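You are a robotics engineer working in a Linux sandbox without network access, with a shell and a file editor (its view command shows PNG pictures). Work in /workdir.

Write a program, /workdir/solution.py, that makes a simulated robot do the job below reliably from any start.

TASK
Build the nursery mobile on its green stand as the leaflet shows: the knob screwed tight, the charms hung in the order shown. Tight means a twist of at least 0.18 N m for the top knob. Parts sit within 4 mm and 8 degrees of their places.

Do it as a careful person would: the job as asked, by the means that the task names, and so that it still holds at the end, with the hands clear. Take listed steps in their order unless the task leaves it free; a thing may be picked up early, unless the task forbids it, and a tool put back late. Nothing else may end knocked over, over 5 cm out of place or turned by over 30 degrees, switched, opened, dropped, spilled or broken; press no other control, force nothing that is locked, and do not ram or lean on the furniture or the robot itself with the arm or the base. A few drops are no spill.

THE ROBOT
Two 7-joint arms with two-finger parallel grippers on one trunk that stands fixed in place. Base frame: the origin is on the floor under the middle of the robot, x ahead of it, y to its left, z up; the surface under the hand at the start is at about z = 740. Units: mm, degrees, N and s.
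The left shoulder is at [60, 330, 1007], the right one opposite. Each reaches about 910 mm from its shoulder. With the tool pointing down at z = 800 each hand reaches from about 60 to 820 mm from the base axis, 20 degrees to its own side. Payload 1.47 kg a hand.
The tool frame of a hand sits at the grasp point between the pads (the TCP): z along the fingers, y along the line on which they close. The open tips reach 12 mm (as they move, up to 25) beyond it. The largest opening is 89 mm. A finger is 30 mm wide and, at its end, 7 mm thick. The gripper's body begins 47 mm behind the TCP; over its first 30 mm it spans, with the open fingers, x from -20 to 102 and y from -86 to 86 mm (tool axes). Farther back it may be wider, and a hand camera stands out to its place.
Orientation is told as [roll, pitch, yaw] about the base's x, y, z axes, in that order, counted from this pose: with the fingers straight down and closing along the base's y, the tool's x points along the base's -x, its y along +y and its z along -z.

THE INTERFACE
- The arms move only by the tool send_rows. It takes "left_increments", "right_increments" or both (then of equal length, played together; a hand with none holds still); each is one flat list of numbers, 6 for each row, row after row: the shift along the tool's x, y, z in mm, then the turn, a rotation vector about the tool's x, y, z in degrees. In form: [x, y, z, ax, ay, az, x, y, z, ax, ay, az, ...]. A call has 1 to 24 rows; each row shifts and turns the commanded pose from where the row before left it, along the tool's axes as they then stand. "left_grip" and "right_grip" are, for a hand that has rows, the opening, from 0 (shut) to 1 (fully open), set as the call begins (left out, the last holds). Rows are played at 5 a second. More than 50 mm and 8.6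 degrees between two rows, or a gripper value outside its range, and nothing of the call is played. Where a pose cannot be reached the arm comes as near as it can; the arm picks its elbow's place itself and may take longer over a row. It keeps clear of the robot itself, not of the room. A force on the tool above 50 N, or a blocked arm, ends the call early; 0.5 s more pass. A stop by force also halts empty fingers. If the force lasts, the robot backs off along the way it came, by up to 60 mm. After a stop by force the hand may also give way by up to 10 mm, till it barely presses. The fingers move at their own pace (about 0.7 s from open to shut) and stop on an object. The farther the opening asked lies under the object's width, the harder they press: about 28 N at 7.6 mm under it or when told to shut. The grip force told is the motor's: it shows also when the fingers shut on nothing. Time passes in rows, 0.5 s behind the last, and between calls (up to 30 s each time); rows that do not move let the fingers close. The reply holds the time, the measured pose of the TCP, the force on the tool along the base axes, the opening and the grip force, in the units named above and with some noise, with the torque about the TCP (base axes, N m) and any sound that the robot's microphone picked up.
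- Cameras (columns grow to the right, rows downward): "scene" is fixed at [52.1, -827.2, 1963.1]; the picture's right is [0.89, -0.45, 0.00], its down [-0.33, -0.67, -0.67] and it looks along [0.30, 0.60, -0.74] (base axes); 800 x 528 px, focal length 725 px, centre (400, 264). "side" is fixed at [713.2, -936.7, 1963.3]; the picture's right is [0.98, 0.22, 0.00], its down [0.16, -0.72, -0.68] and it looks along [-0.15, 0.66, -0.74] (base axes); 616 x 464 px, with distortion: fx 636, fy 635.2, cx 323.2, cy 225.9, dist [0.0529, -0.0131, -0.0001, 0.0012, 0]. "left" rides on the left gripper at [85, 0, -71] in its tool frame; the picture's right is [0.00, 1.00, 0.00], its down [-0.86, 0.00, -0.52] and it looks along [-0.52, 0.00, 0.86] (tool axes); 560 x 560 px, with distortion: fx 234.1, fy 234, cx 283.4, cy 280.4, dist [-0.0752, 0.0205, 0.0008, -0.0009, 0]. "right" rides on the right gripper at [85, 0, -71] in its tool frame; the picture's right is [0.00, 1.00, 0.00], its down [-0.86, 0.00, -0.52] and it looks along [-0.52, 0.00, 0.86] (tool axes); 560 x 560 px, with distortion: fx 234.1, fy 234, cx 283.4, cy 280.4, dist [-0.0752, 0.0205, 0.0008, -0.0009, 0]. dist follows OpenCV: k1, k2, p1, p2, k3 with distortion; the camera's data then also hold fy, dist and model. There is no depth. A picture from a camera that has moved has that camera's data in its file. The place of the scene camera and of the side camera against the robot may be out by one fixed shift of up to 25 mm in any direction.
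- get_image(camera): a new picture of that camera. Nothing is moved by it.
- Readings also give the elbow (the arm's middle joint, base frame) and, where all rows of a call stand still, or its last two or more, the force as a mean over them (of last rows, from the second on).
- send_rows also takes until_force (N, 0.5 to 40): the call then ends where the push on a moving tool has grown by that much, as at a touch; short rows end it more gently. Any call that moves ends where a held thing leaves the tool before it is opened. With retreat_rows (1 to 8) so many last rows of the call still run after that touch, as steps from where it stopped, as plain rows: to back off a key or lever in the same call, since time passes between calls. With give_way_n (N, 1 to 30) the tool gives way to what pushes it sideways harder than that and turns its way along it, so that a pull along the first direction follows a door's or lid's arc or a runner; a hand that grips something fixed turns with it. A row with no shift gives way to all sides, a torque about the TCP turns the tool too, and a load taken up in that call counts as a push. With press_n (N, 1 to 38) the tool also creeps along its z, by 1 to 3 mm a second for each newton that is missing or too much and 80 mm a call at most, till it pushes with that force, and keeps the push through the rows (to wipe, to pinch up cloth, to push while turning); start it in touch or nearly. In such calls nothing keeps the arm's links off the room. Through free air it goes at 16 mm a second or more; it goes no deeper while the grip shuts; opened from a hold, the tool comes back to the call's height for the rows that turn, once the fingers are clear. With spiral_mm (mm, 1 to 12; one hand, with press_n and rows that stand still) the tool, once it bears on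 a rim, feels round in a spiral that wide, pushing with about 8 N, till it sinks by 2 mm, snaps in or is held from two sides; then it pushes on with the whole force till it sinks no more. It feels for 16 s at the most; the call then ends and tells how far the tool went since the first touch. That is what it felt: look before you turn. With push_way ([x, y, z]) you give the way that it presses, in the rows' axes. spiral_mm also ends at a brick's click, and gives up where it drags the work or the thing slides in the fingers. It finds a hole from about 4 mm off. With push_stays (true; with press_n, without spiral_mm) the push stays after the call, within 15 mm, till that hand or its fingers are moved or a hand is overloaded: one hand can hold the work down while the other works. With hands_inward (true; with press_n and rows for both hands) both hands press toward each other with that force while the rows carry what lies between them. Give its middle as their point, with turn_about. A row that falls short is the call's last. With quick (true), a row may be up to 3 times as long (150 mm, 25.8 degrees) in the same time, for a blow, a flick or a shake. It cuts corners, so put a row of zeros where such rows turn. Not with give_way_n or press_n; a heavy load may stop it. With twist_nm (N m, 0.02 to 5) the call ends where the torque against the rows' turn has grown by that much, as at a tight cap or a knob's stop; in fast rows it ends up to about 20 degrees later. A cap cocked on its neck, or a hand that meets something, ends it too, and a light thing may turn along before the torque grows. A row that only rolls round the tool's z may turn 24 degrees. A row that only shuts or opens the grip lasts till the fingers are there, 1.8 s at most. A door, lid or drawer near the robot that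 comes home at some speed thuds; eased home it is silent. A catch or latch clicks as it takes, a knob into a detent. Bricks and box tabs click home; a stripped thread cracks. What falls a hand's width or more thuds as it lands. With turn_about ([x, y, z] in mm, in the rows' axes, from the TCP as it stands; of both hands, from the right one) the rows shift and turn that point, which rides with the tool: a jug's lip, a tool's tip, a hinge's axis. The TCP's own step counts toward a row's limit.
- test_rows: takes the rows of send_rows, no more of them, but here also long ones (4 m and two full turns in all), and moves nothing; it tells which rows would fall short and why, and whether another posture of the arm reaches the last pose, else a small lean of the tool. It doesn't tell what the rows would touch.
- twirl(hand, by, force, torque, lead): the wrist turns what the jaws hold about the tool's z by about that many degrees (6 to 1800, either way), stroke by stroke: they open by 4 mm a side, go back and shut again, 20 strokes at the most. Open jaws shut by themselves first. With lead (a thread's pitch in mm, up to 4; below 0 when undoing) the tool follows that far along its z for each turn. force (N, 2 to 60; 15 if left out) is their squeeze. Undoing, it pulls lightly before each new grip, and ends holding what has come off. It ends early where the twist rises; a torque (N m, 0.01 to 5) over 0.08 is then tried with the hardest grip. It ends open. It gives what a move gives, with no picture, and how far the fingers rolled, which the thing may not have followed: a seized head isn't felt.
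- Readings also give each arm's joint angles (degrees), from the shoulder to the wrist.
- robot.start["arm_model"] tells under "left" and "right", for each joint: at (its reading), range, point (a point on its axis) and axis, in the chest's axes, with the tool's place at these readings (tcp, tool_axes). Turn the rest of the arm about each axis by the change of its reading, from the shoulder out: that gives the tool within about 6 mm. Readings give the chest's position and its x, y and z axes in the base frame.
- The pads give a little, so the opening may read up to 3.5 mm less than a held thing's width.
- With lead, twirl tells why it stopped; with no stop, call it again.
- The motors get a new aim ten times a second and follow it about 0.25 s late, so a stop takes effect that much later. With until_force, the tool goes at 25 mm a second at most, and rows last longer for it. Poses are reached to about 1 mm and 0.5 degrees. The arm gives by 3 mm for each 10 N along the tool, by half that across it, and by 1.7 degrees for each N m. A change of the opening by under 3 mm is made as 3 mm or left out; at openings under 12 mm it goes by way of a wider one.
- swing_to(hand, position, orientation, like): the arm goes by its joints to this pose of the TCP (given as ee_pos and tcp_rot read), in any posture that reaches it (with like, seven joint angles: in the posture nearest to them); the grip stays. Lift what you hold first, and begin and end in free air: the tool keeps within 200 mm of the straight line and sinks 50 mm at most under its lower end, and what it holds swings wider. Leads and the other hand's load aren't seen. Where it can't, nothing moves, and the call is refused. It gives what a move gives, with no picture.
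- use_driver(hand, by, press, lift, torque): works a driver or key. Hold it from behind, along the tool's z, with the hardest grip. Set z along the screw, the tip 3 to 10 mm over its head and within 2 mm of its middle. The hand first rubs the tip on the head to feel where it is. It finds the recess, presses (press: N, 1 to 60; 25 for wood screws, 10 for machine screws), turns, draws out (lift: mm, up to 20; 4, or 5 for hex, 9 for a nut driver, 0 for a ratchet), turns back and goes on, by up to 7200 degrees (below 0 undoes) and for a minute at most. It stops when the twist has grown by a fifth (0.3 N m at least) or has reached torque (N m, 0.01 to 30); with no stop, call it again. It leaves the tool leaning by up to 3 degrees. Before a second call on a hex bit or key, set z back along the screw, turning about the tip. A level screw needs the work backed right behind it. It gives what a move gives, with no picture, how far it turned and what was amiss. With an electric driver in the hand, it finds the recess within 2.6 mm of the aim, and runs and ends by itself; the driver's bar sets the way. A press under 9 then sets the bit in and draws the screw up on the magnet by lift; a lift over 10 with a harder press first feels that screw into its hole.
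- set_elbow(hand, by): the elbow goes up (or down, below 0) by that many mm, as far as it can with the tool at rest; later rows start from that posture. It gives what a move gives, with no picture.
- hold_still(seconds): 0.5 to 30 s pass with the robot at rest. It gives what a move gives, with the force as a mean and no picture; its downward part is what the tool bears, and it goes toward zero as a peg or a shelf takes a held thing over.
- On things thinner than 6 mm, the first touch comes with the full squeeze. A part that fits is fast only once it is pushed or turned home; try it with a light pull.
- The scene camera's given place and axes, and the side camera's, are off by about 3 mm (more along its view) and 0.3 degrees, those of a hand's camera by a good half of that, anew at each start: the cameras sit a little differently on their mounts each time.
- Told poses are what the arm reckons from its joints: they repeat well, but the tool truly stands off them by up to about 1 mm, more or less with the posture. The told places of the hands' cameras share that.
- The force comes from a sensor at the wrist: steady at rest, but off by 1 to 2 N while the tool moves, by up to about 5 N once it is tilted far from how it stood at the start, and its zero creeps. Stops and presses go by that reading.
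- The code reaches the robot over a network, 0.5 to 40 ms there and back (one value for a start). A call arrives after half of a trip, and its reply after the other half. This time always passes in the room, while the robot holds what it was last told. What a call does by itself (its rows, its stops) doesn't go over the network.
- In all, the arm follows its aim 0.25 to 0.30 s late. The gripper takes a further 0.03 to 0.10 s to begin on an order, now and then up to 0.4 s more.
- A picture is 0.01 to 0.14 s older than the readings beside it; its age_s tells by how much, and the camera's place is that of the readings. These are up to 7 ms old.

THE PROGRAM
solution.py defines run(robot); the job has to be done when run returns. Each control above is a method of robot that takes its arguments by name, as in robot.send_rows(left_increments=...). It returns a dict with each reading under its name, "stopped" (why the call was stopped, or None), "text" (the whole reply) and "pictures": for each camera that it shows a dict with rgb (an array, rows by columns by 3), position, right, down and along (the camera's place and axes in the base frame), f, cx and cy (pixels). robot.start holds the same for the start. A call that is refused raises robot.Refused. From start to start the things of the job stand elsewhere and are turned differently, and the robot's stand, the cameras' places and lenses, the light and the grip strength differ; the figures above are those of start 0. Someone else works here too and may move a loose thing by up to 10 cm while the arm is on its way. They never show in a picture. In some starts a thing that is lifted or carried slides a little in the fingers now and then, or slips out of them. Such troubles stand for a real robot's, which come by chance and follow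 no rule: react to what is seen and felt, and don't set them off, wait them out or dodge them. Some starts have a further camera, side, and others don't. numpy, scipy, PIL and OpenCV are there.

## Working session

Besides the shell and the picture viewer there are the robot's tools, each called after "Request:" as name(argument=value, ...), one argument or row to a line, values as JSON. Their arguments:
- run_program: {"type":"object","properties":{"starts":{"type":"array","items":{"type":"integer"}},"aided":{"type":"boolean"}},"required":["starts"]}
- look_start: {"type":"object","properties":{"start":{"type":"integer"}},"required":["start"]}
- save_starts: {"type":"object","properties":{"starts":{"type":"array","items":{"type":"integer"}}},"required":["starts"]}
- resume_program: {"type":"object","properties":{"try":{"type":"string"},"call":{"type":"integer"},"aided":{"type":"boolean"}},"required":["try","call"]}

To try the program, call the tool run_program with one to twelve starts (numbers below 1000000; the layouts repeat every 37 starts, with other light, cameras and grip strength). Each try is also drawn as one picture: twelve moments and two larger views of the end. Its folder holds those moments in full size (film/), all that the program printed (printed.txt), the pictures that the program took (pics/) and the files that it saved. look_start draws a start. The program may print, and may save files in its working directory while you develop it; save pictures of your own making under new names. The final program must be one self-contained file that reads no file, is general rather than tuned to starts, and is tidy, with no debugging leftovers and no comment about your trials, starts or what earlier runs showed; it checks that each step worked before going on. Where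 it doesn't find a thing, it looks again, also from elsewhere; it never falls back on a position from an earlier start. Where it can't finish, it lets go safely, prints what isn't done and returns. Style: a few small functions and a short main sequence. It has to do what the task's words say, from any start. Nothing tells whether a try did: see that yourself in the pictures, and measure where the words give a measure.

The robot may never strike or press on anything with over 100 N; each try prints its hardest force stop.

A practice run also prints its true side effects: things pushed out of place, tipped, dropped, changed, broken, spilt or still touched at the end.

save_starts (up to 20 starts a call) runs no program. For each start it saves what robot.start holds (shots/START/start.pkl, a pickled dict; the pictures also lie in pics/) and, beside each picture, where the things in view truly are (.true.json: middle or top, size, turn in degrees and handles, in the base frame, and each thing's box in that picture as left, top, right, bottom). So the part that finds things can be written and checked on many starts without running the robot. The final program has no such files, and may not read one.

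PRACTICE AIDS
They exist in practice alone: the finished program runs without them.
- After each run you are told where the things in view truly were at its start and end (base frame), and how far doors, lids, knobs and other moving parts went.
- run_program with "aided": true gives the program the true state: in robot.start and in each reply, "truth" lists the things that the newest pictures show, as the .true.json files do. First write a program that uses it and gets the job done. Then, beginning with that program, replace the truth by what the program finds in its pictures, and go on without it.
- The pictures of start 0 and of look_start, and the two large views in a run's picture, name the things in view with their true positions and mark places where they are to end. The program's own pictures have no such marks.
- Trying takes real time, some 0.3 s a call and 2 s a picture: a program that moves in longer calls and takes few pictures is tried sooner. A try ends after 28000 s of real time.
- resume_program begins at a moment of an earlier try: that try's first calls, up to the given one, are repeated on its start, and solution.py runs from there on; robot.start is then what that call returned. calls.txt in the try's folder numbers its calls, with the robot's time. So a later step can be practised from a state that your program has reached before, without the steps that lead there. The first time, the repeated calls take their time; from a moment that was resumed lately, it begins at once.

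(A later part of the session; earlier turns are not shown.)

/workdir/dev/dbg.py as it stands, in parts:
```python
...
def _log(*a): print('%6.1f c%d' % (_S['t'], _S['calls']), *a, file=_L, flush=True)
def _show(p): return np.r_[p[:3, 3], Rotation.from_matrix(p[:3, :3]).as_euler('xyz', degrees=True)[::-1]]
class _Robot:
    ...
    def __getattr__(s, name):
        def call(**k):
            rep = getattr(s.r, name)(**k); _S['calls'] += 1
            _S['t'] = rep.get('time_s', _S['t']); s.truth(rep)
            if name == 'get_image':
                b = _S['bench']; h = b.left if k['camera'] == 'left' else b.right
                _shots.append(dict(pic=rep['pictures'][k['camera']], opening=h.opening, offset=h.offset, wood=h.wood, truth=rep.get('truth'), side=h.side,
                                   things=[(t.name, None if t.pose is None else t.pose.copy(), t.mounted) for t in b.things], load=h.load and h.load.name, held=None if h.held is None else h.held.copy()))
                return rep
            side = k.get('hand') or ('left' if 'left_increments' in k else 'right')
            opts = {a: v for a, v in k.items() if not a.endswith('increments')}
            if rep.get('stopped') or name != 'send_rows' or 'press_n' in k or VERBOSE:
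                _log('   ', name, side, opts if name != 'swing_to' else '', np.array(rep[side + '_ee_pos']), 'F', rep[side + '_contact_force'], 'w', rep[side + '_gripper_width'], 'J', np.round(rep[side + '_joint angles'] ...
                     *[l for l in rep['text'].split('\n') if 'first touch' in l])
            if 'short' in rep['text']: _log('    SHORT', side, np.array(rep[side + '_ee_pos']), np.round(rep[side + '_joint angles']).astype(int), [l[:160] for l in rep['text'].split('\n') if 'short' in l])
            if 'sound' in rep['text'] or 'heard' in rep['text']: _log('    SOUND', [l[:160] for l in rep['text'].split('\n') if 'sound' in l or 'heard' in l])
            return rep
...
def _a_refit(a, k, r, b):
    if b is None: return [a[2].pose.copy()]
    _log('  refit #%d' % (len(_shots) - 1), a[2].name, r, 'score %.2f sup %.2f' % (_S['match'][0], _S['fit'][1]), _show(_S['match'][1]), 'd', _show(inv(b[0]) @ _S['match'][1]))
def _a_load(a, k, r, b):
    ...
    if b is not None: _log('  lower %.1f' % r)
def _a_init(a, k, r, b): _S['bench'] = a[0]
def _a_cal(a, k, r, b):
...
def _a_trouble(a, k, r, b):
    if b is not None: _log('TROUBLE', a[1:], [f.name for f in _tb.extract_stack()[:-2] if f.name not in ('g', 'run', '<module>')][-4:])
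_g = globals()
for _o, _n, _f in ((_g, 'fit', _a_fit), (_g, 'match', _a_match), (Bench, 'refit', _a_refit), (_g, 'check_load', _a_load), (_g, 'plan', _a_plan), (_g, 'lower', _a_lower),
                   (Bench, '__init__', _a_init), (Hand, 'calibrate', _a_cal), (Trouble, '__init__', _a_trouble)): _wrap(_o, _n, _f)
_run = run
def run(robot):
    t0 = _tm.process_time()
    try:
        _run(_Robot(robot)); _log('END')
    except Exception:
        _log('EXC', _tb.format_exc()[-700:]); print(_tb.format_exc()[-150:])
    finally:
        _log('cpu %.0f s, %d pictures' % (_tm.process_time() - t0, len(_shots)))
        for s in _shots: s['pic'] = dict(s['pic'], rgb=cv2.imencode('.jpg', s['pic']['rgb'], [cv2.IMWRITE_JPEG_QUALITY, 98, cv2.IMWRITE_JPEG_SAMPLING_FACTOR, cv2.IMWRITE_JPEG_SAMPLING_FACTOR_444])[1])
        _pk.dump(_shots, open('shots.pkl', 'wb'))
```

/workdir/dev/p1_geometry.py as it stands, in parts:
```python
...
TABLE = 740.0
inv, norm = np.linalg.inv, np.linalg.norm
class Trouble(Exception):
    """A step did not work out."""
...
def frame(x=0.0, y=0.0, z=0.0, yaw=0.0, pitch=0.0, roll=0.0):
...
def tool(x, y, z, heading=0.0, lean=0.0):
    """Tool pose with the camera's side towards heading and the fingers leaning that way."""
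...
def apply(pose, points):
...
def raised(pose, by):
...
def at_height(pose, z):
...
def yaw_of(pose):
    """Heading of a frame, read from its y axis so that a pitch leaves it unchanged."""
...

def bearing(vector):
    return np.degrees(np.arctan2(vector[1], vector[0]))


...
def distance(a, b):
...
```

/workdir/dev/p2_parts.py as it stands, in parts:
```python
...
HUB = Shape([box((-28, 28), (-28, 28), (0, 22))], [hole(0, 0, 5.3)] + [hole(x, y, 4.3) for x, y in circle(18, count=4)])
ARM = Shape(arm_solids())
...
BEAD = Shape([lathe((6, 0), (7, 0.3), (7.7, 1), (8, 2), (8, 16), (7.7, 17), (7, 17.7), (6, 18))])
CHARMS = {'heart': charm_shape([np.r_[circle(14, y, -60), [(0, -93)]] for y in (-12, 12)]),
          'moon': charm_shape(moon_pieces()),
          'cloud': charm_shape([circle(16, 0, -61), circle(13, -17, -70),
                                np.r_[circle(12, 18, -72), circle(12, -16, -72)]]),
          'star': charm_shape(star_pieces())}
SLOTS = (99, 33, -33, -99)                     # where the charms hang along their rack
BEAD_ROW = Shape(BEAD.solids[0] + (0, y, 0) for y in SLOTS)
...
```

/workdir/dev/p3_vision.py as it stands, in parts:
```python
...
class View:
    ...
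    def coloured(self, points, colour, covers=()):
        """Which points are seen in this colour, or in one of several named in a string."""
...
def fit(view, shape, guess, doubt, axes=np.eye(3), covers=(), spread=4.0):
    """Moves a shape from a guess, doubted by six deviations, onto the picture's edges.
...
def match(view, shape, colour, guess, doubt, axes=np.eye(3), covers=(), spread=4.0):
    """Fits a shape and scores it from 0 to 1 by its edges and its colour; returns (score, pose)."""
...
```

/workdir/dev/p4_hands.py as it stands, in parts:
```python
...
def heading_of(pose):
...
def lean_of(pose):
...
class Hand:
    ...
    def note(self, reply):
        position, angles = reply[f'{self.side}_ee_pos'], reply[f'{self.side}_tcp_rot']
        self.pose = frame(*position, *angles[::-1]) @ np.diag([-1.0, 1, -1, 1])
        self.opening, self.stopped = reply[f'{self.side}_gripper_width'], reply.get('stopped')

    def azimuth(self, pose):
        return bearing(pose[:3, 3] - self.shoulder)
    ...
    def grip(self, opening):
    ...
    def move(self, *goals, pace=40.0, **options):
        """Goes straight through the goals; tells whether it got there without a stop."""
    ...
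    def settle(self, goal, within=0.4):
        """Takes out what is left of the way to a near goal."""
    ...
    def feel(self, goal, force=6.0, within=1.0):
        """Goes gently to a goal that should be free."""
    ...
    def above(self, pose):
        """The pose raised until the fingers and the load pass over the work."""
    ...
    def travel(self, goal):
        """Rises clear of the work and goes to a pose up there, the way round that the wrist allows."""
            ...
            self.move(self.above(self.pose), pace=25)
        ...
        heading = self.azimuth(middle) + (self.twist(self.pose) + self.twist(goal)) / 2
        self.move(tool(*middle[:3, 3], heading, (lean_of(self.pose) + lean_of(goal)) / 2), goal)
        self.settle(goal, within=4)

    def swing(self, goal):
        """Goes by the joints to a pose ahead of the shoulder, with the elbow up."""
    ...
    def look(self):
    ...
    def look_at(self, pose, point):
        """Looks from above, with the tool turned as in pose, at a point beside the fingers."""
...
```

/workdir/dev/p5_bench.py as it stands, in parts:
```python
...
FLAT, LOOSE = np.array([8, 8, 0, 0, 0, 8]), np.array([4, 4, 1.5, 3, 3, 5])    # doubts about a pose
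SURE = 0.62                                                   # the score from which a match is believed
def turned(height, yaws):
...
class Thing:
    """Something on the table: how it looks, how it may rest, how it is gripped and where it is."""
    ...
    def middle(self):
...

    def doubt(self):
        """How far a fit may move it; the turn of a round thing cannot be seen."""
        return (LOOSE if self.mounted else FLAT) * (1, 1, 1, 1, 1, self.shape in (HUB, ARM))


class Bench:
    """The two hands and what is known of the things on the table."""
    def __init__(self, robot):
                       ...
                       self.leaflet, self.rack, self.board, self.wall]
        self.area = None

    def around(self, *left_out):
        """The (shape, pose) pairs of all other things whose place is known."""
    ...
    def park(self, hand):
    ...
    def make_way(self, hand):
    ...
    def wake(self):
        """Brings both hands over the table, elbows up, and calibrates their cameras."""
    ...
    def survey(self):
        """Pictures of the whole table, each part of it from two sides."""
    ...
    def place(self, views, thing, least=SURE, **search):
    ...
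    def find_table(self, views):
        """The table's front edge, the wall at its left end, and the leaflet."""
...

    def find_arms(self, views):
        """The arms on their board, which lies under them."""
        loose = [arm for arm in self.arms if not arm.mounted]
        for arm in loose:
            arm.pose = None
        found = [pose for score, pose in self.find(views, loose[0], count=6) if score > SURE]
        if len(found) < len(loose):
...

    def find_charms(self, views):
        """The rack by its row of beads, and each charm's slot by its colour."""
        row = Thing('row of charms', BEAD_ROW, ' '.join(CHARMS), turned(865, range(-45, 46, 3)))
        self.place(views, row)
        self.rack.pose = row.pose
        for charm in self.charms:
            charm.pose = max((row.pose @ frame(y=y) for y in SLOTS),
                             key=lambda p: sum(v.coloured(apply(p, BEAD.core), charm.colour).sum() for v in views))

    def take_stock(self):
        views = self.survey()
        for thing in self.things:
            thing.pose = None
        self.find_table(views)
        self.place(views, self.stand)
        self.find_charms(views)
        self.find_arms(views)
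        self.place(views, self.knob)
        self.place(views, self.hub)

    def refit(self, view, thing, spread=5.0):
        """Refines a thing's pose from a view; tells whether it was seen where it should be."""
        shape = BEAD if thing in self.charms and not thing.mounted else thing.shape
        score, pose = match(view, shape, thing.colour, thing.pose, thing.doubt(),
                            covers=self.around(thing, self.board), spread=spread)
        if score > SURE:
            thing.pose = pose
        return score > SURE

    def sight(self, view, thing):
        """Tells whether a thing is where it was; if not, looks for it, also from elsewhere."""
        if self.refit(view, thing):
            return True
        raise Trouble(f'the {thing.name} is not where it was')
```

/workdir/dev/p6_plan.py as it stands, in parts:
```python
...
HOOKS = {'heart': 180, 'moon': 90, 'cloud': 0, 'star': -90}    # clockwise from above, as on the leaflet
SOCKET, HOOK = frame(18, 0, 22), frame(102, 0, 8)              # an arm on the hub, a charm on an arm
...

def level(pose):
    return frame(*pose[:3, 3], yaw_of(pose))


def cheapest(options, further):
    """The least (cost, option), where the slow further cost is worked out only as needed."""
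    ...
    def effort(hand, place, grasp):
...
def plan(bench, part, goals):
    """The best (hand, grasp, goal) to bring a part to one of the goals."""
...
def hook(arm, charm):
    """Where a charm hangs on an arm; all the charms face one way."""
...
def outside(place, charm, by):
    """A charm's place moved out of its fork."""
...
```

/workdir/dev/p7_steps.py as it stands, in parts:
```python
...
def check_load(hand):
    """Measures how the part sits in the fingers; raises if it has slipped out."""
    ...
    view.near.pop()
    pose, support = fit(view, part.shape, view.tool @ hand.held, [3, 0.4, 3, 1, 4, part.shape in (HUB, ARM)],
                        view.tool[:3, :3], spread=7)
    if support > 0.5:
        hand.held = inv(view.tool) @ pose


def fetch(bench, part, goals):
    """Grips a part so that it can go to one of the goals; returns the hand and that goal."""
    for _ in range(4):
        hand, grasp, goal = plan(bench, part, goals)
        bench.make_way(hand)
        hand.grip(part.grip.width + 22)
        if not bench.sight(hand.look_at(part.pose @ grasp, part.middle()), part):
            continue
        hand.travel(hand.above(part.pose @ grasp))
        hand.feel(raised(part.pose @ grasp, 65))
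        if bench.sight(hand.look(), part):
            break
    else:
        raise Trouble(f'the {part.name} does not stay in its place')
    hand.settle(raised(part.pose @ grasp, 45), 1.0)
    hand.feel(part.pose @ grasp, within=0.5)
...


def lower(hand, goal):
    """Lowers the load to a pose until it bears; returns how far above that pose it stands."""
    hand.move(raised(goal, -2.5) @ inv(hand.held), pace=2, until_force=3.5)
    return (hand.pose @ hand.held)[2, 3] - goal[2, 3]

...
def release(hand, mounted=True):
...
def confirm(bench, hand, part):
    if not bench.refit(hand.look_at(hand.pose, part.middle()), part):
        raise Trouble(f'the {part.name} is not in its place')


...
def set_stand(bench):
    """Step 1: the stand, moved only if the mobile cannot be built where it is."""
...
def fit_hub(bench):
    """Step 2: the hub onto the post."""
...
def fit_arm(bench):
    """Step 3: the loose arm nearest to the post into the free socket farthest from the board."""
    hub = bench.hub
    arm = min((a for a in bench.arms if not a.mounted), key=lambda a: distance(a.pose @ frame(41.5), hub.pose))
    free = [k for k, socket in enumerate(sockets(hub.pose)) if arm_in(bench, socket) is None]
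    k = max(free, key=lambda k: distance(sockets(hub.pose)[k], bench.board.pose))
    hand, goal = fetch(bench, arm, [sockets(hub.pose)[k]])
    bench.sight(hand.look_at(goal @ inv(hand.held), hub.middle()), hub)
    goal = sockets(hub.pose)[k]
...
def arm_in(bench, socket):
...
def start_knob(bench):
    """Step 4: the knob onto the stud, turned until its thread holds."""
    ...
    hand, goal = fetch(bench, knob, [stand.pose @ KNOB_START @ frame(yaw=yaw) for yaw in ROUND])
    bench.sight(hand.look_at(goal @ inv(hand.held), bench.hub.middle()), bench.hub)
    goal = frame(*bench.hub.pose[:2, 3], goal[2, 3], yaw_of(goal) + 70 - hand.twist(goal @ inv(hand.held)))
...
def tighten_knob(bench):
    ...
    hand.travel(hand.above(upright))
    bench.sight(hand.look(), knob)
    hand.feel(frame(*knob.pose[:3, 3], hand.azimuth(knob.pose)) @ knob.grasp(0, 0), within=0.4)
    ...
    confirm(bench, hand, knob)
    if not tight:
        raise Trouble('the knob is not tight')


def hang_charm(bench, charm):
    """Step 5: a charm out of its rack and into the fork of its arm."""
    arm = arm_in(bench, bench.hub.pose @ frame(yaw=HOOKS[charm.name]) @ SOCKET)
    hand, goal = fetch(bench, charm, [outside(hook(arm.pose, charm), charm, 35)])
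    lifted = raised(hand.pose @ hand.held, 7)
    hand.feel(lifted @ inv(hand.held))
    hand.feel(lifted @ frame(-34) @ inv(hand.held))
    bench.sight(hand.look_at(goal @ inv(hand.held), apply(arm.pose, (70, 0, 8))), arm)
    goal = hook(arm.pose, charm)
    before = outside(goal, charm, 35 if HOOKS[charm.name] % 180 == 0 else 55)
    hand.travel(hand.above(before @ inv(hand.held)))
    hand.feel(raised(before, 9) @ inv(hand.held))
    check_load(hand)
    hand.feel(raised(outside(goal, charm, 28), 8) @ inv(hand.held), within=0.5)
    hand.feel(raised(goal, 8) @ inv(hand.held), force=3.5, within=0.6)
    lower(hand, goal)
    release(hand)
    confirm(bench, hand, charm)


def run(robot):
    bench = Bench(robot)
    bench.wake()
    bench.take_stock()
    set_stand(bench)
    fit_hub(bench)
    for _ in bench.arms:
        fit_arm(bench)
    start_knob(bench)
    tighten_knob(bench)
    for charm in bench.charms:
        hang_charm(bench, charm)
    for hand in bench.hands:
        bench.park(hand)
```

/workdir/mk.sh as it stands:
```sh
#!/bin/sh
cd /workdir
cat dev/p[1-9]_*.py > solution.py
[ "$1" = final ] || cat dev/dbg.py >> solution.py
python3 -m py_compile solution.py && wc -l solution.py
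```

View /workdir/tmp/a.png

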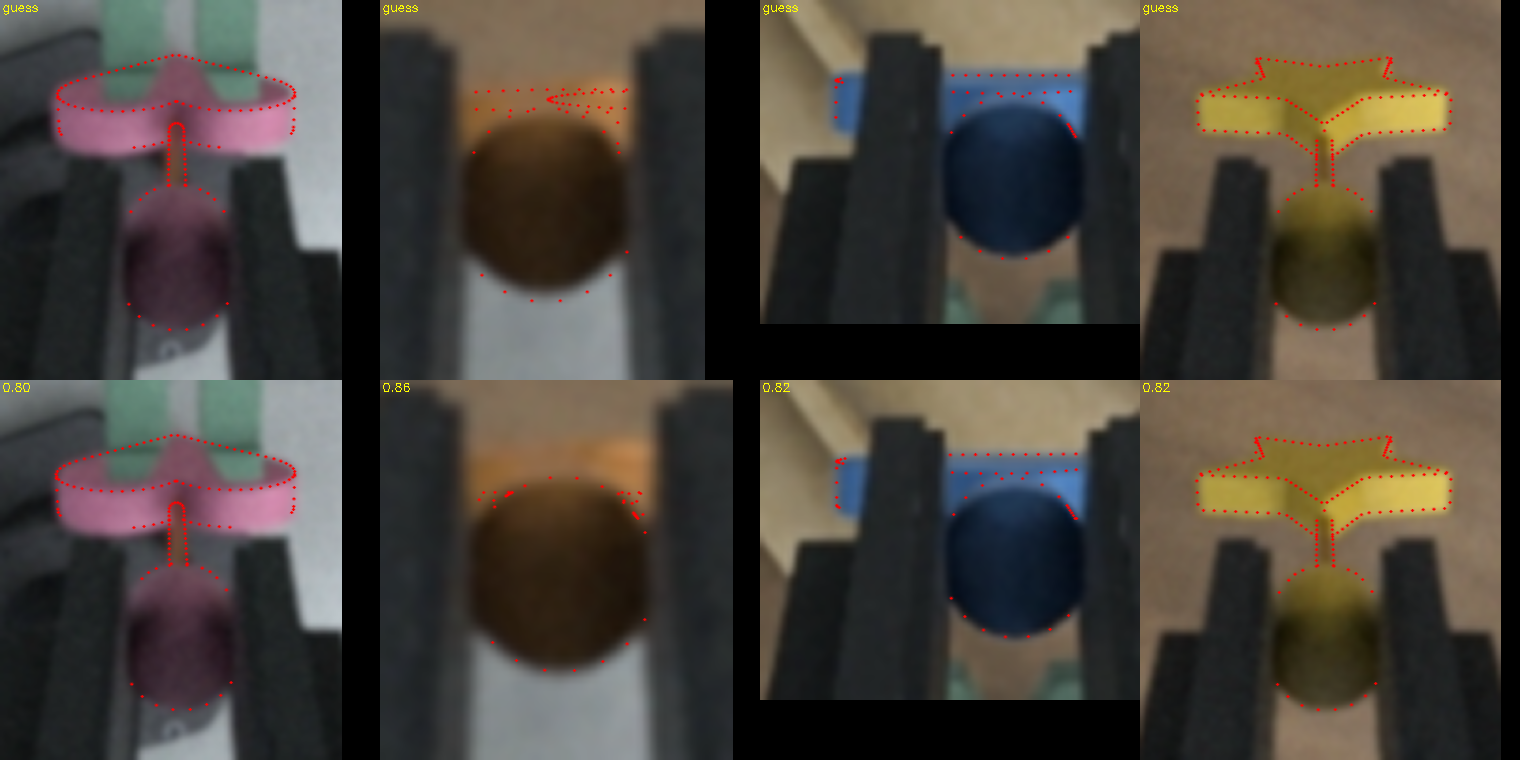

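```bash
cd /workdir; python3 - <<'EOF'
import re
def sub(fn,a,b):
    s=open(fn).read(); assert s.count(a)==1,(fn,a,s.count(a)); open(fn,'w').write(s.replace(a,b))
f='dev/p4_hands.py'
sub(f,"""        self.opening, self.stopped = reply[f'{self.side}_gripper_width'], reply.get('stopped')
""","""        self.opening, self.stopped = reply[f'{self.side}_gripper_width'], reply.get('stopped')
        self.elbow = np.array(reply[f'{self.side}_elbow'])
""")
sub(f,"""        self.move(tool(*middle[:3, 3], heading, (lean_of(self.pose) + lean_of(goal)) / 2), goal)
""","""        self.move(tool(*middle[:3, 3], heading, (lean_of(self.pose) + lean_of(goal)) / 2), goal)
        if abs(apply(inv(frame(*self.shoulder, self.azimuth(goal))), self.elbow)[1]) > 70:
            self.note(self.robot.set_elbow(hand=self.side, by=200))
""")
f='dev/p5_bench.py'
s=open(f).read()
i=s.index("    def find_charms(self, views):")
s=s[:i]+'''    def find_charms(self, views):
        """The rack by its row of beads, and each charm's slot by its colour."""
        if any(charm.mounted or charm.pose is None for charm in self.charms) and self.rack.pose is not None:
            return
        row = Thing('row of charms', BEAD_ROW, ' '.join(CHARMS), turned(865, range(-45, 46, 3)))
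        for charm in self.charms:
            charm.pose = None
        self.place(views, row)
        self.rack.pose = row.pose
        for charm in self.charms:
            charm.pose = max((row.pose @ frame(y=y) for y in SLOTS),
                             key=lambda p: sum(v.coloured(apply(p, BEAD.core), charm.colour).sum() for v in views))

    def find_mobile(self, views):
        """The stand, and with it whatever is mounted on it."""
        mounted = [(part, inv(level(self.hub.pose)) @ part.pose) for part in self.things if part.mounted]
        facing = yaw_of(self.hub.pose) if mounted else 0
        for part, _ in mounted:
            part.pose = None
        self.place(views, self.stand, 0.45)
        if mounted:
            x, y = self.stand.pose[:2, 3]
            top = Thing('hub', HUB, 'white green', turned(890, facing + np.arange(-45, 45, 6)))
            top.pose = max((match(view, HUB, top.colour, frame(x, y) @ rest, [2, 2, 0, 0, 0, 4])
                            for view in views for rest in top.rests), key=lambda m: m[0])[1]
            for part, relative in mounted:
                part.pose = frame(x, y, 890, yaw_of(top.pose)) @ relative

    def take_stock(self):
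        views = self.survey()
        loose = [part for part in (self.knob, self.hub, *self.arms)
                 if not part.mounted and part not in (self.left.load, self.right.load)]
        for thing in loose + [self.stand, self.leaflet]:
            thing.pose = None
        self.find_table(views)
        self.find_mobile(views)
        self.find_charms(views)
        if any(arm in loose for arm in self.arms):
            self.find_arms(views, [arm for arm in self.arms if arm in loose])
        for part in (self.knob, self.hub):
            if part in loose:
                self.place(views, part)

    def sight(self, view, thing, doubt=FLAT):
        """Refines a thing's pose from a view; raises if it is not seen where it should be."""
        shape = BEAD if thing in self.charms and not thing.mounted else thing.shape
        doubt = doubt * (1, 1, 1, 1, 1, shape in (HUB, ARM))
        score, pose = match(view, shape, thing.colour, thing.pose, doubt, covers=self.around(thing, self.board), spread=5)
        if score < SURE:
            raise Trouble(f'the {thing.name} is not where it should be')
        if thing is self.hub and thing.mounted:
            change = level(pose) @ inv(level(thing.pose))
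            for part in self.things:
                if part.mounted:
                    part.pose = change @ part.pose
            self.stand.pose = at_height(level(pose), TABLE)
        thing.pose = pose
'''
s=s.replace('''    def find_arms(self, views):
        """The arms on their board, which lies under them."""
        loose = [arm for arm in self.arms if not arm.mounted]
        for arm in loose:
            arm.pose = None
''','''    def find_arms(self, views, loose):
        """The arms on their board, which lies under them."""
''')
s=s.replace('''
    def doubt(self):
        """How far a fit may move it; the turn of a round thing cannot be seen."""
        return (LOOSE if self.mounted else FLAT) * (1, 1, 1, 1, 1, self.shape in (HUB, ARM))
''','')
s=s.replace("self.area = None","self.area, self.tight = None, False")
open(f,'w').write(s)
sub('dev/p6_plan.py','''def level(pose):
    return frame(*pose[:3, 3], yaw_of(pose))


''','')
sub('dev/p1_geometry.py','''def bearing(vector):''','''def level(pose):
    return frame(*pose[:3, 3], yaw_of(pose))


def bearing(vector):''')
f='dev/p7_steps.py'
s=open(f).read()
s=s.replace('''    pose, support = fit(view, part.shape, view.tool @ hand.held, [3, 0.4, 3, 1, 4, part.shape in (HUB, ARM)],
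                        view.tool[:3, :3], spread=7)
''','''    guess = view.tool @ hand.held
    axes = frame(yaw=heading_of(view.tool))[:3, :3]
    pose, support = fit(view, part.shape, guess, [3, 0.4, 0.3 if part.name in CHARMS else 3, 1, 4, 1], axes, spread=7)
''')
i=s.index('def fetch('); j=s.index("    hand.settle(raised(part.pose @ grasp, 45), 1.0)")
s=s[:i]+'''def fetch(bench, part, goals):
    """Grips a part so that it can go to one of the goals; returns the hand and that goal."""
    for hand in bench.hands:
        if hand.load is part:
            return hand, min(goals, key=lambda goal: hand.effort(hand.above(goal @ inv(hand.held))))
    hand, grasp, goal = plan(bench, part, goals)
    bench.make_way(hand)
    hand.grip(part.grip.width + 22)
    bench.sight(hand.look_at(part.pose @ grasp, part.middle()), part)
    hand.travel(hand.above(part.pose @ grasp))
    hand.feel(raised(part.pose @ grasp, 65))
    bench.sight(hand.look(), part)
'''+s[j:]
s=s.replace('''def lower(hand, goal):
    """Lowers the load to a pose until it bears; returns how far above that pose it stands."""
    hand.move(raised(goal, -2.5) @ inv(hand.held), pace=2, until_force=3.5)''','''def lower(hand, goal, beyond=2.5):
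    """Lowers the load to a pose until it bears; returns how far above that pose it stands."""
    hand.move(raised(goal, -beyond) @ inv(hand.held), pace=2, until_force=3.5)''')
s=s.replace('''    if not bench.refit(hand.look_at(hand.pose, part.middle()), part):
        raise Trouble(f'the {part.name} is not in its place')
''','''    bench.sight(hand.look_at(hand.pose, part.middle()), part, LOOSE)
''')
s=s.replace("hub.middle()), hub)","hub.middle()), hub, LOOSE)").replace("bench.hub.middle()), bench.hub)","bench.hub.middle()), bench.hub, LOOSE)").replace("bench.sight(hand.look(), knob)","bench.sight(hand.look(), knob, LOOSE)")
s=s.replace("    arm = min((a for a in bench.arms if not a.mounted), key=lambda a: distance(a.pose @ frame(41.5), hub.pose))",
"    arm = min((a for a in bench.arms if not a.mounted),\n              key=lambda a: 0 if a.pose is None else distance(a.pose @ frame(41.5), hub.pose))")
s=s.replace("""    if not tight:
        raise Trouble('the knob is not tight')
""","""    if not tight:
        raise Trouble('the knob is not tight')
    bench.tight = True
""")
i=s.index('def hang_charm(')
s=s[:i]+'''def hang_charm(bench, charm):
    """Step 5: a charm out of its rack and into the fork of its arm."""
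    def socket():
        return level(bench.hub.pose) @ frame(yaw=HOOKS[charm.name]) @ SOCKET

    arm, fresh = arm_in(bench, socket()), charm.pose is not None
    hand, goal = fetch(bench, charm, [outside(hook(socket(), charm), charm, 35)])
    if fresh:
        lifted = raised(hand.pose @ hand.held, 8)
        hand.feel(lifted @ inv(hand.held))
        hand.feel(lifted @ frame(-34) @ inv(hand.held))
    view = hand.look_at(goal @ inv(hand.held), apply(arm.pose, (50, 0, 8)))
    bench.hub.pose = at_height(level(bench.hub.pose), 890)
    bench.sight(view, bench.hub)
    arm.pose = socket()
    bench.sight(view, arm, np.array([0.3, 0.3, 0, 0, 0, 3]))
    goal = hook(arm.pose, charm)
    before = outside(goal, charm, 35 if HOOKS[charm.name] % 180 == 0 else 55)
    hand.travel(hand.above(before @ inv(hand.held)))
    hand.feel(raised(before, 14) @ inv(hand.held))
    check_load(hand)
    hand.feel(raised(outside(goal, charm, 28), 14) @ inv(hand.held), within=0.5)
    hand.feel(raised(goal, 14) @ inv(hand.held), force=3.5, within=0.6)
    lower(hand, goal, beyond=4)
    release(hand)
    charm.pose = goal
    confirm(bench, hand, charm)


def build(bench):
    """The leaflet's steps that are still to do, in their order."""
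    if not bench.hub.mounted:
        if not (bench.left.load or bench.right.load):
            set_stand(bench)
        else:
            bench.stand.pose = frame(*bench.stand.pose[:3, 3], bench.left.azimuth(bench.stand.pose) + 47)
        fit_hub(bench)
    while not all(arm.mounted for arm in bench.arms):
        fit_arm(bench)
    if not bench.knob.mounted:
        start_knob(bench)
    if not bench.tight:
        tighten_knob(bench)
    for charm in bench.charms:
        if not charm.mounted:
            hang_charm(bench, charm)


def run(robot):
    bench = Bench(robot)
    bench.wake()
    for _ in range(3):
        try:
            bench.take_stock()
            build(bench)
            break
        except Trouble as trouble:
            print(trouble)
            for hand in bench.hands:
                if not hand.load and hand.pose[2, 3] < 980:
                    hand.grip(min(hand.opening + 20, 89))
                hand.travel(hand.above(hand.pose) if hand.pose[2, 3] < 980 else hand.pose)
    for hand in bench.hands:
        bench.park(hand)
'''
open(f,'w').write(s)
f='dev/dbg.py'
s=open(f).read()
s=s.replace("""    _log('  refit #%d' % (len(_shots) - 1), a[2].name, r, 'score""","""    _log('  refit #%d' % (len(_shots) - 1), a[2].name, 'score""").replace("(Bench, 'refit', _a_refit)","(Bench, 'sight', _a_refit)")
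s=s.replace("_log('TROUBLE', a[1:], [f.name for f in _tb.extract_stack()[:-2] if f.name not in ('g', 'run', '<module>')][-4:])","_log('TROUBLE #%d' % (len(_shots) - 1), a[1:], [f.name for f in _tb.extract_stack()[:-2] if f.name[0] != '_' and f.name not in ('g', 'run', '<module>')][-4:], 'last match %.2f' % _S.get('match', [0])[0])")
s=s.replace("""            if 'short' in rep['text']""","""            _S['elbow'] = max(_S.get('elbow', 0), rep['left_elbow'][1])
            if 'short' in rep['text']""").replace("'cpu %.0f s, %d pictures' % (_tm.process_time() - t0, len(_shots))","'cpu %.0f s, %d pictures, elbow y %.0f' % (_tm.process_time() - t0, len(_shots), _S['elbow'])")
s=s.replace("def _a_init(","""def _a_stock(a, k, r, b):
    if b is not None: _log(' stock', *['%s %s' % (t.name, np.round(_show(t.pose)[:4]).astype(int)) for t in a[0].things if t.pose is not None])
def _a_init(""").replace("(Bench, '__init__', _a_init),","(Bench, '__init__', _a_init), (Bench, 'take_stock', _a_stock),")
open(f,'w').write(s)
EOF
./mk.sh
```

```text
1130 solution.py
```

Request:
run_program(
  starts=[0,1,2,3,4,5,6,7],
)

```text
start 0: the program ran to its end; ended at 281 s after 160 calls; force stops 0; side effects: none; picture: runs/013_start0/film.png
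truly, at the start (base frame, mm): mobile stand middle [483.0, 0.0, 835.0], turned 163.0 degrees; mobile hub middle [653.0, 83.0, 751.0], turned 61.0 degrees; mobile arm middle [509.0, 441.0, 766.0], turned -12.0 degrees; mobile arm middle [499.0, 392.0, 766.0], turned -12.0 degrees; mobile arm middle [489.0, 343.0, 766.0], turned -12.0 degrees; mobile arm middle [479.0, 294.0, 766.0], turned -12.0 degrees; star charm middle [627.0, -281.0, 828.0], turned -121.0 degrees; cloud charm middle [696.0, -169.0, 832.0], turned -121.0 degrees; moon charm middle [593.0, -337.0, 827.0], turned -121.0 degrees; heart charm middle [662.0, -225.0, 827.0], turned -121.0 degrees; top knob middle [654.0, 258.0, 756.0], turned 136.0 degrees; end knob middle [460.0, -726.0, 761.0], turned 28.0 degrees; parts board middle [495.0, 367.0, 755.0], turned -102.0 degrees; ribbon rod middle [575.0, -759.0, 766.0], turned 90.0 degrees; knob rest middle [460.0, -760.0, 747.0], turned -90.0 degrees; ribbon rod middle [645.0, -759.0, 766.0], turned 90.0 degrees
truly, at the end (base frame, mm): mobile stand middle [483.0, 0.0, 835.0], turned 163.0 degrees; mobile hub middle [483.0, 0.0, 902.0], turned 12.0 degrees; mobile arm middle [509.0, 441.0, 766.0], turned -12.0 degrees; mobile arm middle [447.0, 162.0, 753.0], turned -16.0 degrees; mobile arm middle [410.0, -15.0, 904.0], turned -169.0 degrees; mobile arm middle [498.0, -73.0, 904.0], turned -78.0 degrees; star charm middle [627.0, -281.0, 828.0], turned -121.0 degrees; cloud charm middle [696.0, -169.0, 832.0], turned -121.0 degrees; moon charm middle [593.0, -337.0, 827.0], turned -121.0 degrees; heart charm middle [662.0, -225.0, 827.0], turned -121.0 degrees; top knob middle [654.0, 258.0, 756.0], turned 136.0 degrees; parts board middle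 [495.0, 367.0, 755.0], turned -102.0 degrees
the arm is not where it should be
the arm is not in the fingers
the arm is not where it should be

start 1: the program ran to its end; ended at 711 s after 361 calls; force stops 0; side effects: none; picture: runs/013_start1/film.png
truly, at the start (base frame, mm): mobile stand middle [697.0, 12.0, 835.0], turned 97.0 degrees; mobile hub middle [485.0, 7.0, 751.0], turned -52.0 degrees; mobile arm middle [593.0, 300.0, 766.0], turned -4.0 degrees; mobile arm middle [589.0, 251.0, 766.0], turned -4.0 degrees; mobile arm middle [586.0, 201.0, 766.0], turned -4.0 degrees; mobile arm middle [582.0, 151.0, 766.0], turned -4.0 degrees; star charm middle [526.0, -297.0, 828.0], turned -64.0 degrees; cloud charm middle [469.0, -177.0, 832.0], turned -64.0 degrees; moon charm middle [554.0, -356.0, 827.0], turned -64.0 degrees; heart charm middle [497.0, -237.0, 827.0], turned -64.0 degrees; top knob middle [426.0, 240.0, 756.0], turned 24.0 degrees; charm stand middle [502.0, -271.0, 804.0], turned -154.0 degrees; parts board middle [589.0, 226.0, 755.0], turned -94.0 degrees
truly, at the end (base frame, mm): mobile stand middle [616.0, 15.0, 835.0], turned 97.0 degrees; mobile hub middle [616.0, 15.0, 901.0], turned -75.0 degrees; mobile arm middle [596.0, 87.0, 908.0], turned 106.0 degrees; mobile arm middle [688.0, 35.0, 908.0], turned 16.0 degrees; mobile arm middle [544.0, -5.0, 908.0], turned -165.0 degrees; mobile arm middle [637.0, -57.0, 908.0], turned -73.0 degrees; star charm middle [650.0, -100.0, 883.0], turned -74.0 degrees; cloud charm middle [732.0, 48.0, 887.0], turned -74.0 degrees; moon charm middle [583.0, 131.0, 882.0], turned -73.0 degrees; heart charm middle [501.0, -17.0, 882.0], turned -75.0 degrees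; top knob middle [616.0, 15.0, 935.0], turned 62.0 degrees; charm stand middle [502.0, -271.0, 804.0], turned -154.0 degrees

start 2: the program ran to its end; ended at 729 s after 385 calls; force stops 0; side effects: none; picture: runs/013_start2/film.png
truly, at the start (base frame, mm): mobile stand middle [731.0, -43.0, 835.0], turned 87.0 degrees; mobile hub middle [533.0, 97.0, 751.0], turned -97.0 degrees; mobile arm middle [461.0, 379.0, 766.0], turned 18.0 degrees; mobile arm middle [477.0, 331.0, 766.0], turned 18.0 degrees; mobile arm middle [493.0, 284.0, 766.0], turned 18.0 degrees; mobile arm middle [509.0, 236.0, 766.0], turned 18.0 degrees; star charm middle [550.0, -309.0, 828.0], turned -64.0 degrees; cloud charm middle [491.0, -191.0, 832.0], turned -64.0 degrees; moon charm middle [579.0, -368.0, 827.0], turned -64.0 degrees; heart charm middle [520.0, -250.0, 827.0], turned -64.0 degrees; top knob middle [451.0, 531.0, 756.0], turned 55.0 degrees; parts board middle [487.0, 308.0, 755.0], turned -72.0 degrees; charm stand middle [526.0, -284.0, 804.0], turned -154.0 degrees
truly, at the end (base frame, mm): mobile stand middle [441.0, 20.0, 835.0], turned 87.0 degrees; mobile hub middle [441.0, 20.0, 901.0], turned -173.0 degrees; mobile arm middle [432.0, 94.0, 908.0], turned 97.0 degrees; mobile arm middle [515.0, 30.0, 908.0], turned 8.0 degrees; mobile arm middle [367.0, 10.0, 908.0], turned -172.0 degrees; mobile arm middle [450.0, -55.0, 908.0], turned -83.0 degrees; star charm middle [455.0, -99.0, 883.0], turned -83.0 degrees; cloud charm middle [559.0, 36.0, 887.0], turned -83.0 degrees; moon charm middle [425.0, 140.0, 882.0], turned -83.0 degrees; heart charm middle [321.0, 5.0, 882.0], turned -83.0 degrees; top knob middle [441.0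, 20.0, 935.0], turned 40.0 degrees; parts board middle [487.0, 308.0, 755.0], turned -72.0 degrees; charm stand middle [526.0, -284.0, 804.0], turned -154.0 degrees
the arm is not where it should be
the arm is not where it should be

start 3: the program ran to its end; ended at 671 s after 351 calls; force stops 0; side effects: none; picture: runs/013_start3/film.png
truly, at the start (base frame, mm): mobile stand middle [682.0, 9.0, 835.0], turned 64.0 degrees; mobile hub middle [523.0, -28.0, 751.0], turned 178.0 degrees; mobile arm middle [591.0, 418.0, 766.0], turned -15.0 degrees; mobile arm middle [579.0, 369.0, 766.0], turned -15.0 degrees; mobile arm middle [566.0, 321.0, 766.0], turned -15.0 degrees; mobile arm middle [554.0, 272.0, 766.0], turned -15.0 degrees; star charm middle [648.0, -365.0, 828.0], turned -120.0 degrees; cloud charm middle [714.0, -250.0, 832.0], turned -120.0 degrees; moon charm middle [616.0, -422.0, 827.0], turned -120.0 degrees; heart charm middle [681.0, -308.0, 827.0], turned -120.0 degrees; top knob middle [421.0, 46.0, 756.0], turned 135.0 degrees; parts board middle [574.0, 345.0, 755.0], turned -105.0 degrees; charm stand middle [656.0, -331.0, 804.0], turned 150.0 degrees; nursery mobile leaflet middle [833.0, 347.0, 873.0], turned -92.0 degrees
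truly, at the end (base frame, mm): mobile stand middle [499.0, -162.0, 835.0], turned 61.0 degrees; mobile hub middle [499.0, -162.0, 901.0], turned 178.0 degrees; mobile arm middle [500.0, -87.0, 908.0], turned 89.0 degrees; mobile arm middle [574.0, -163.0, 908.0], turned -1.0 degrees; mobile arm middle [424.0, -161.0, 908.0], turned 180.0 degrees; mobile arm middle [498.0, -237.0, 908.0], turned -90.0 degrees; star charm middle [499.0, -282.0, 883.0], turned -90.0 degrees; cloud charm middle [620.0, -164.0, 887.0], turned -91.0 degrees; moon charm middle [501.0, -40.0, 882.0], turned -85.0 degrees; heart charm middle [380.0, -160.0, 882.0], turned -91.0 degrees; top knob middle [499.0, -162.0, 935.0], turned 63.0 degrees

start 4: the program ran to its end; ended at 247 s after 134 calls; force stops 0; side effects: mobile hub is still touched; picture: runs/013_start4/film.png
truly, at the start (base frame, mm): mobile stand middle [771.0, -148.0, 835.0], turned 59.0 degrees; mobile hub middle [599.0, -93.0, 751.0], turned -59.0 degrees; mobile arm middle [631.0, 396.0, 766.0], turned 8.0 degrees; mobile arm middle [638.0, 347.0, 766.0], turned 8.0 degrees; mobile arm middle [645.0, 297.0, 766.0], turned 8.0 degrees; mobile arm middle [652.0, 248.0, 766.0], turned 8.0 degrees; star charm middle [508.0, -329.0, 828.0], turned -95.0 degrees; cloud charm middle [520.0, -197.0, 832.0], turned -95.0 degrees; moon charm middle [503.0, -394.0, 827.0], turned -95.0 degrees; heart charm middle [514.0, -263.0, 827.0], turned -95.0 degrees; top knob middle [490.0, 323.0, 756.0], turned 77.0 degrees; charm stand middle [501.0, -295.0, 804.0], turned 175.0 degrees; parts board middle [643.0, 322.0, 755.0], turned -82.0 degrees
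truly, at the end (base frame, mm): mobile stand middle [506.0, 16.0, 835.0], turned 57.0 degrees; mobile hub middle [281.0, -419.0, 1081.0], turned -90.0 degrees; mobile arm middle [631.0, 396.0, 766.0], turned 8.0 degrees; mobile arm middle [638.0, 347.0, 766.0], turned 8.0 degrees; mobile arm middle [645.0, 297.0, 766.0], turned 8.0 degrees; mobile arm middle [652.0, 248.0, 766.0], turned 8.0 degrees; star charm middle [508.0, -329.0, 828.0], turned -95.0 degrees; cloud charm middle [520.0, -197.0, 832.0], turned -95.0 degrees; moon charm middle [503.0, -394.0, 827.0], turned -95.0 degrees; heart charm middle [514.0, -263.0, 827.0], turned -95.0 degrees; top knob middle [490.0, 323.0, 756.0], turned 77.0 degrees; charm stand middle [501.0, -295.0, 804.0], turned 175.0 degrees
the hub does not go into its seat
the hub does not go into its seat
the hub does not go into its seat

start 5: the program ran to its end; ended at 691 s after 375 calls; force stops 0; side effects: none; picture: runs/013_start5/film.png
truly, at the start (base frame, mm): mobile stand middle [534.0, 127.0, 835.0], turned -86.0 degrees; mobile hub middle [414.0, 282.0, 751.0], turned 87.0 degrees; mobile arm middle [572.0, 504.0, 766.0], turned -8.0 degrees; mobile arm middle [565.0, 455.0, 766.0], turned -8.0 degrees; mobile arm middle [558.0, 405.0, 766.0], turned -8.0 degrees; mobile arm middle [551.0, 356.0, 766.0], turned -8.0 degrees; star charm middle [592.0, -221.0, 828.0], turned -97.0 degrees; cloud charm middle [609.0, -90.0, 832.0], turned -97.0 degrees; moon charm middle [584.0, -286.0, 827.0], turned -97.0 degrees; heart charm middle [601.0, -156.0, 827.0], turned -97.0 degrees; top knob middle [398.0, 121.0, 756.0], turned -58.0 degrees; parts board middle [563.0, 430.0, 755.0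], turned -98.0 degrees; charm stand middle [587.0, -187.0, 804.0], turned 173.0 degrees; nursery mobile leaflet middle [810.0, 441.0, 873.0], turned -88.0 degrees
truly, at the end (base frame, mm): mobile stand middle [533.0, 128.0, 835.0], turned -85.0 degrees; mobile hub middle [533.0, 127.0, 901.0], turned 26.0 degrees; mobile arm middle [500.0, 195.0, 909.0], turned 116.0 degrees; mobile arm middle [600.0, 161.0, 908.0], turned 27.0 degrees; mobile arm middle [466.0, 94.0, 908.0], turned -153.0 degrees; mobile arm middle [566.0, 60.0, 908.0], turned -64.0 degrees; star charm middle [587.0, 20.0, 883.0], turned -64.0 degrees; cloud charm middle [641.0, 182.0, 887.0], turned -63.0 degrees; moon charm middle [480.0, 236.0, 882.0], turned -64.0 degrees; heart charm middle [426.0, 73.0, 882.0], turned -63.0 degrees; top knob middle [533.0, 128.0, 935.0], turned 47.0 degrees; end knob middle [460.0, -626.0, 761.0], turned 28.0 degrees
the arm is not where it should be

start 6: the program ran to its end; ended at 652 s after 354 calls; force stops 0; side effects: none; picture: runs/013_start6/film.png
truly, at the start (base frame, mm): mobile stand middle [479.0, 9.0, 835.0], turned -79.0 degrees; mobile hub middle [434.0, 236.0, 751.0], turned 32.0 degrees; mobile arm middle [569.0, 355.0, 766.0], turned 6.0 degrees; mobile arm middle [574.0, 306.0, 766.0], turned 6.0 degrees; mobile arm middle [579.0, 256.0, 766.0], turned 6.0 degrees; mobile arm middle [584.0, 206.0, 766.0], turned 6.0 degrees; star charm middle [608.0, -288.0, 828.0], turned -89.0 degrees; cloud charm middle [606.0, -156.0, 832.0], turned -89.0 degrees; moon charm middle [609.0, -353.0, 827.0], turned -89.0 degrees; heart charm middle [607.0, -222.0, 827.0], turned -89.0 degrees; top knob middle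 [749.0, 433.0, 756.0], turned 86.0 degrees; charm stand middle [597.0, -255.0, 804.0], turned -179.0 degrees; parts board middle [578.0, 281.0, 755.0], turned -84.0 degrees
truly, at the end (base frame, mm): mobile stand middle [479.0, 9.0, 835.0], turned -80.0 degrees; mobile hub middle [479.0, 9.0, 901.0], turned 8.0 degrees; mobile arm middle [468.0, 83.0, 908.0], turned 98.0 degrees; mobile arm middle [553.0, 20.0, 908.0], turned 10.0 degrees; mobile arm middle [405.0, -3.0, 908.0], turned -171.0 degrees; mobile arm middle [490.0, -65.0, 908.0], turned -82.0 degrees; star charm middle [497.0, -110.0, 883.0], turned -82.0 degrees; cloud charm middle [598.0, 29.0, 887.0], turned -81.0 degrees; moon charm middle [462.0, 129.0, 882.0], turned -81.0 degrees; heart charm middle [360.0, -10.0, 882.0], turned -80.0 degrees; top knob middle [479.0, 9.0, 935.0], turned 103.0 degrees
the arm is not where it should be

start 7: the program ran to its end; ended at 151 s after 76 calls; force stops 0; side effects: none; picture: runs/013_start7/film.png
truly, at the start (base frame, mm): mobile stand middle [610.0, 14.0, 835.0], turned -172.0 degrees; mobile hub middle [445.0, -20.0, 751.0], turned -112.0 degrees; mobile arm middle [558.0, 519.0, 766.0], turned 9.0 degrees; mobile arm middle [565.0, 469.0, 766.0], turned 9.0 degrees; mobile arm middle [573.0, 420.0, 766.0], turned 9.0 degrees; mobile arm middle [581.0, 371.0, 766.0], turned 9.0 degrees; star charm middle [567.0, -279.0, 828.0], turned -78.0 degrees; cloud charm middle [539.0, -150.0, 832.0], turned -78.0 degrees; moon charm middle [580.0, -343.0, 827.0], turned -78.0 degrees; heart charm middle [553.0, -215.0, 827.0], turned -78.0 degrees; top knob middle [762.0, 109.0, 756.0], turned -148.0 degrees; charm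 stand middle [550.0, -249.0, 804.0], turned -168.0 degrees; parts board middle [571.0, 445.0, 755.0], turned -81.0 degrees
truly, at the end (base frame, mm): mobile stand middle [610.0, 14.0, 835.0], turned -172.0 degrees; mobile hub middle [445.0, -20.0, 751.0], turned -112.0 degrees; mobile arm middle [558.0, 519.0, 766.0], turned 9.0 degrees; mobile arm middle [565.0, 469.0, 766.0], turned 9.0 degrees; mobile arm middle [573.0, 420.0, 766.0], turned 9.0 degrees; mobile arm middle [581.0, 371.0, 766.0], turned 9.0 degrees; star charm middle [567.0, -279.0, 828.0], turned -78.0 degrees; cloud charm middle [539.0, -150.0, 832.0], turned -78.0 degrees; moon charm middle [580.0, -343.0, 827.0], turned -78.0 degrees; heart charm middle [553.0, -215.0, 827.0], turned -78.0 degrees; top knob middle [762.0, 109.0, 756.0], turned -148.0 degrees
the left hand cannot reach its place
the left hand cannot reach its place
the left hand cannot reach its place
```

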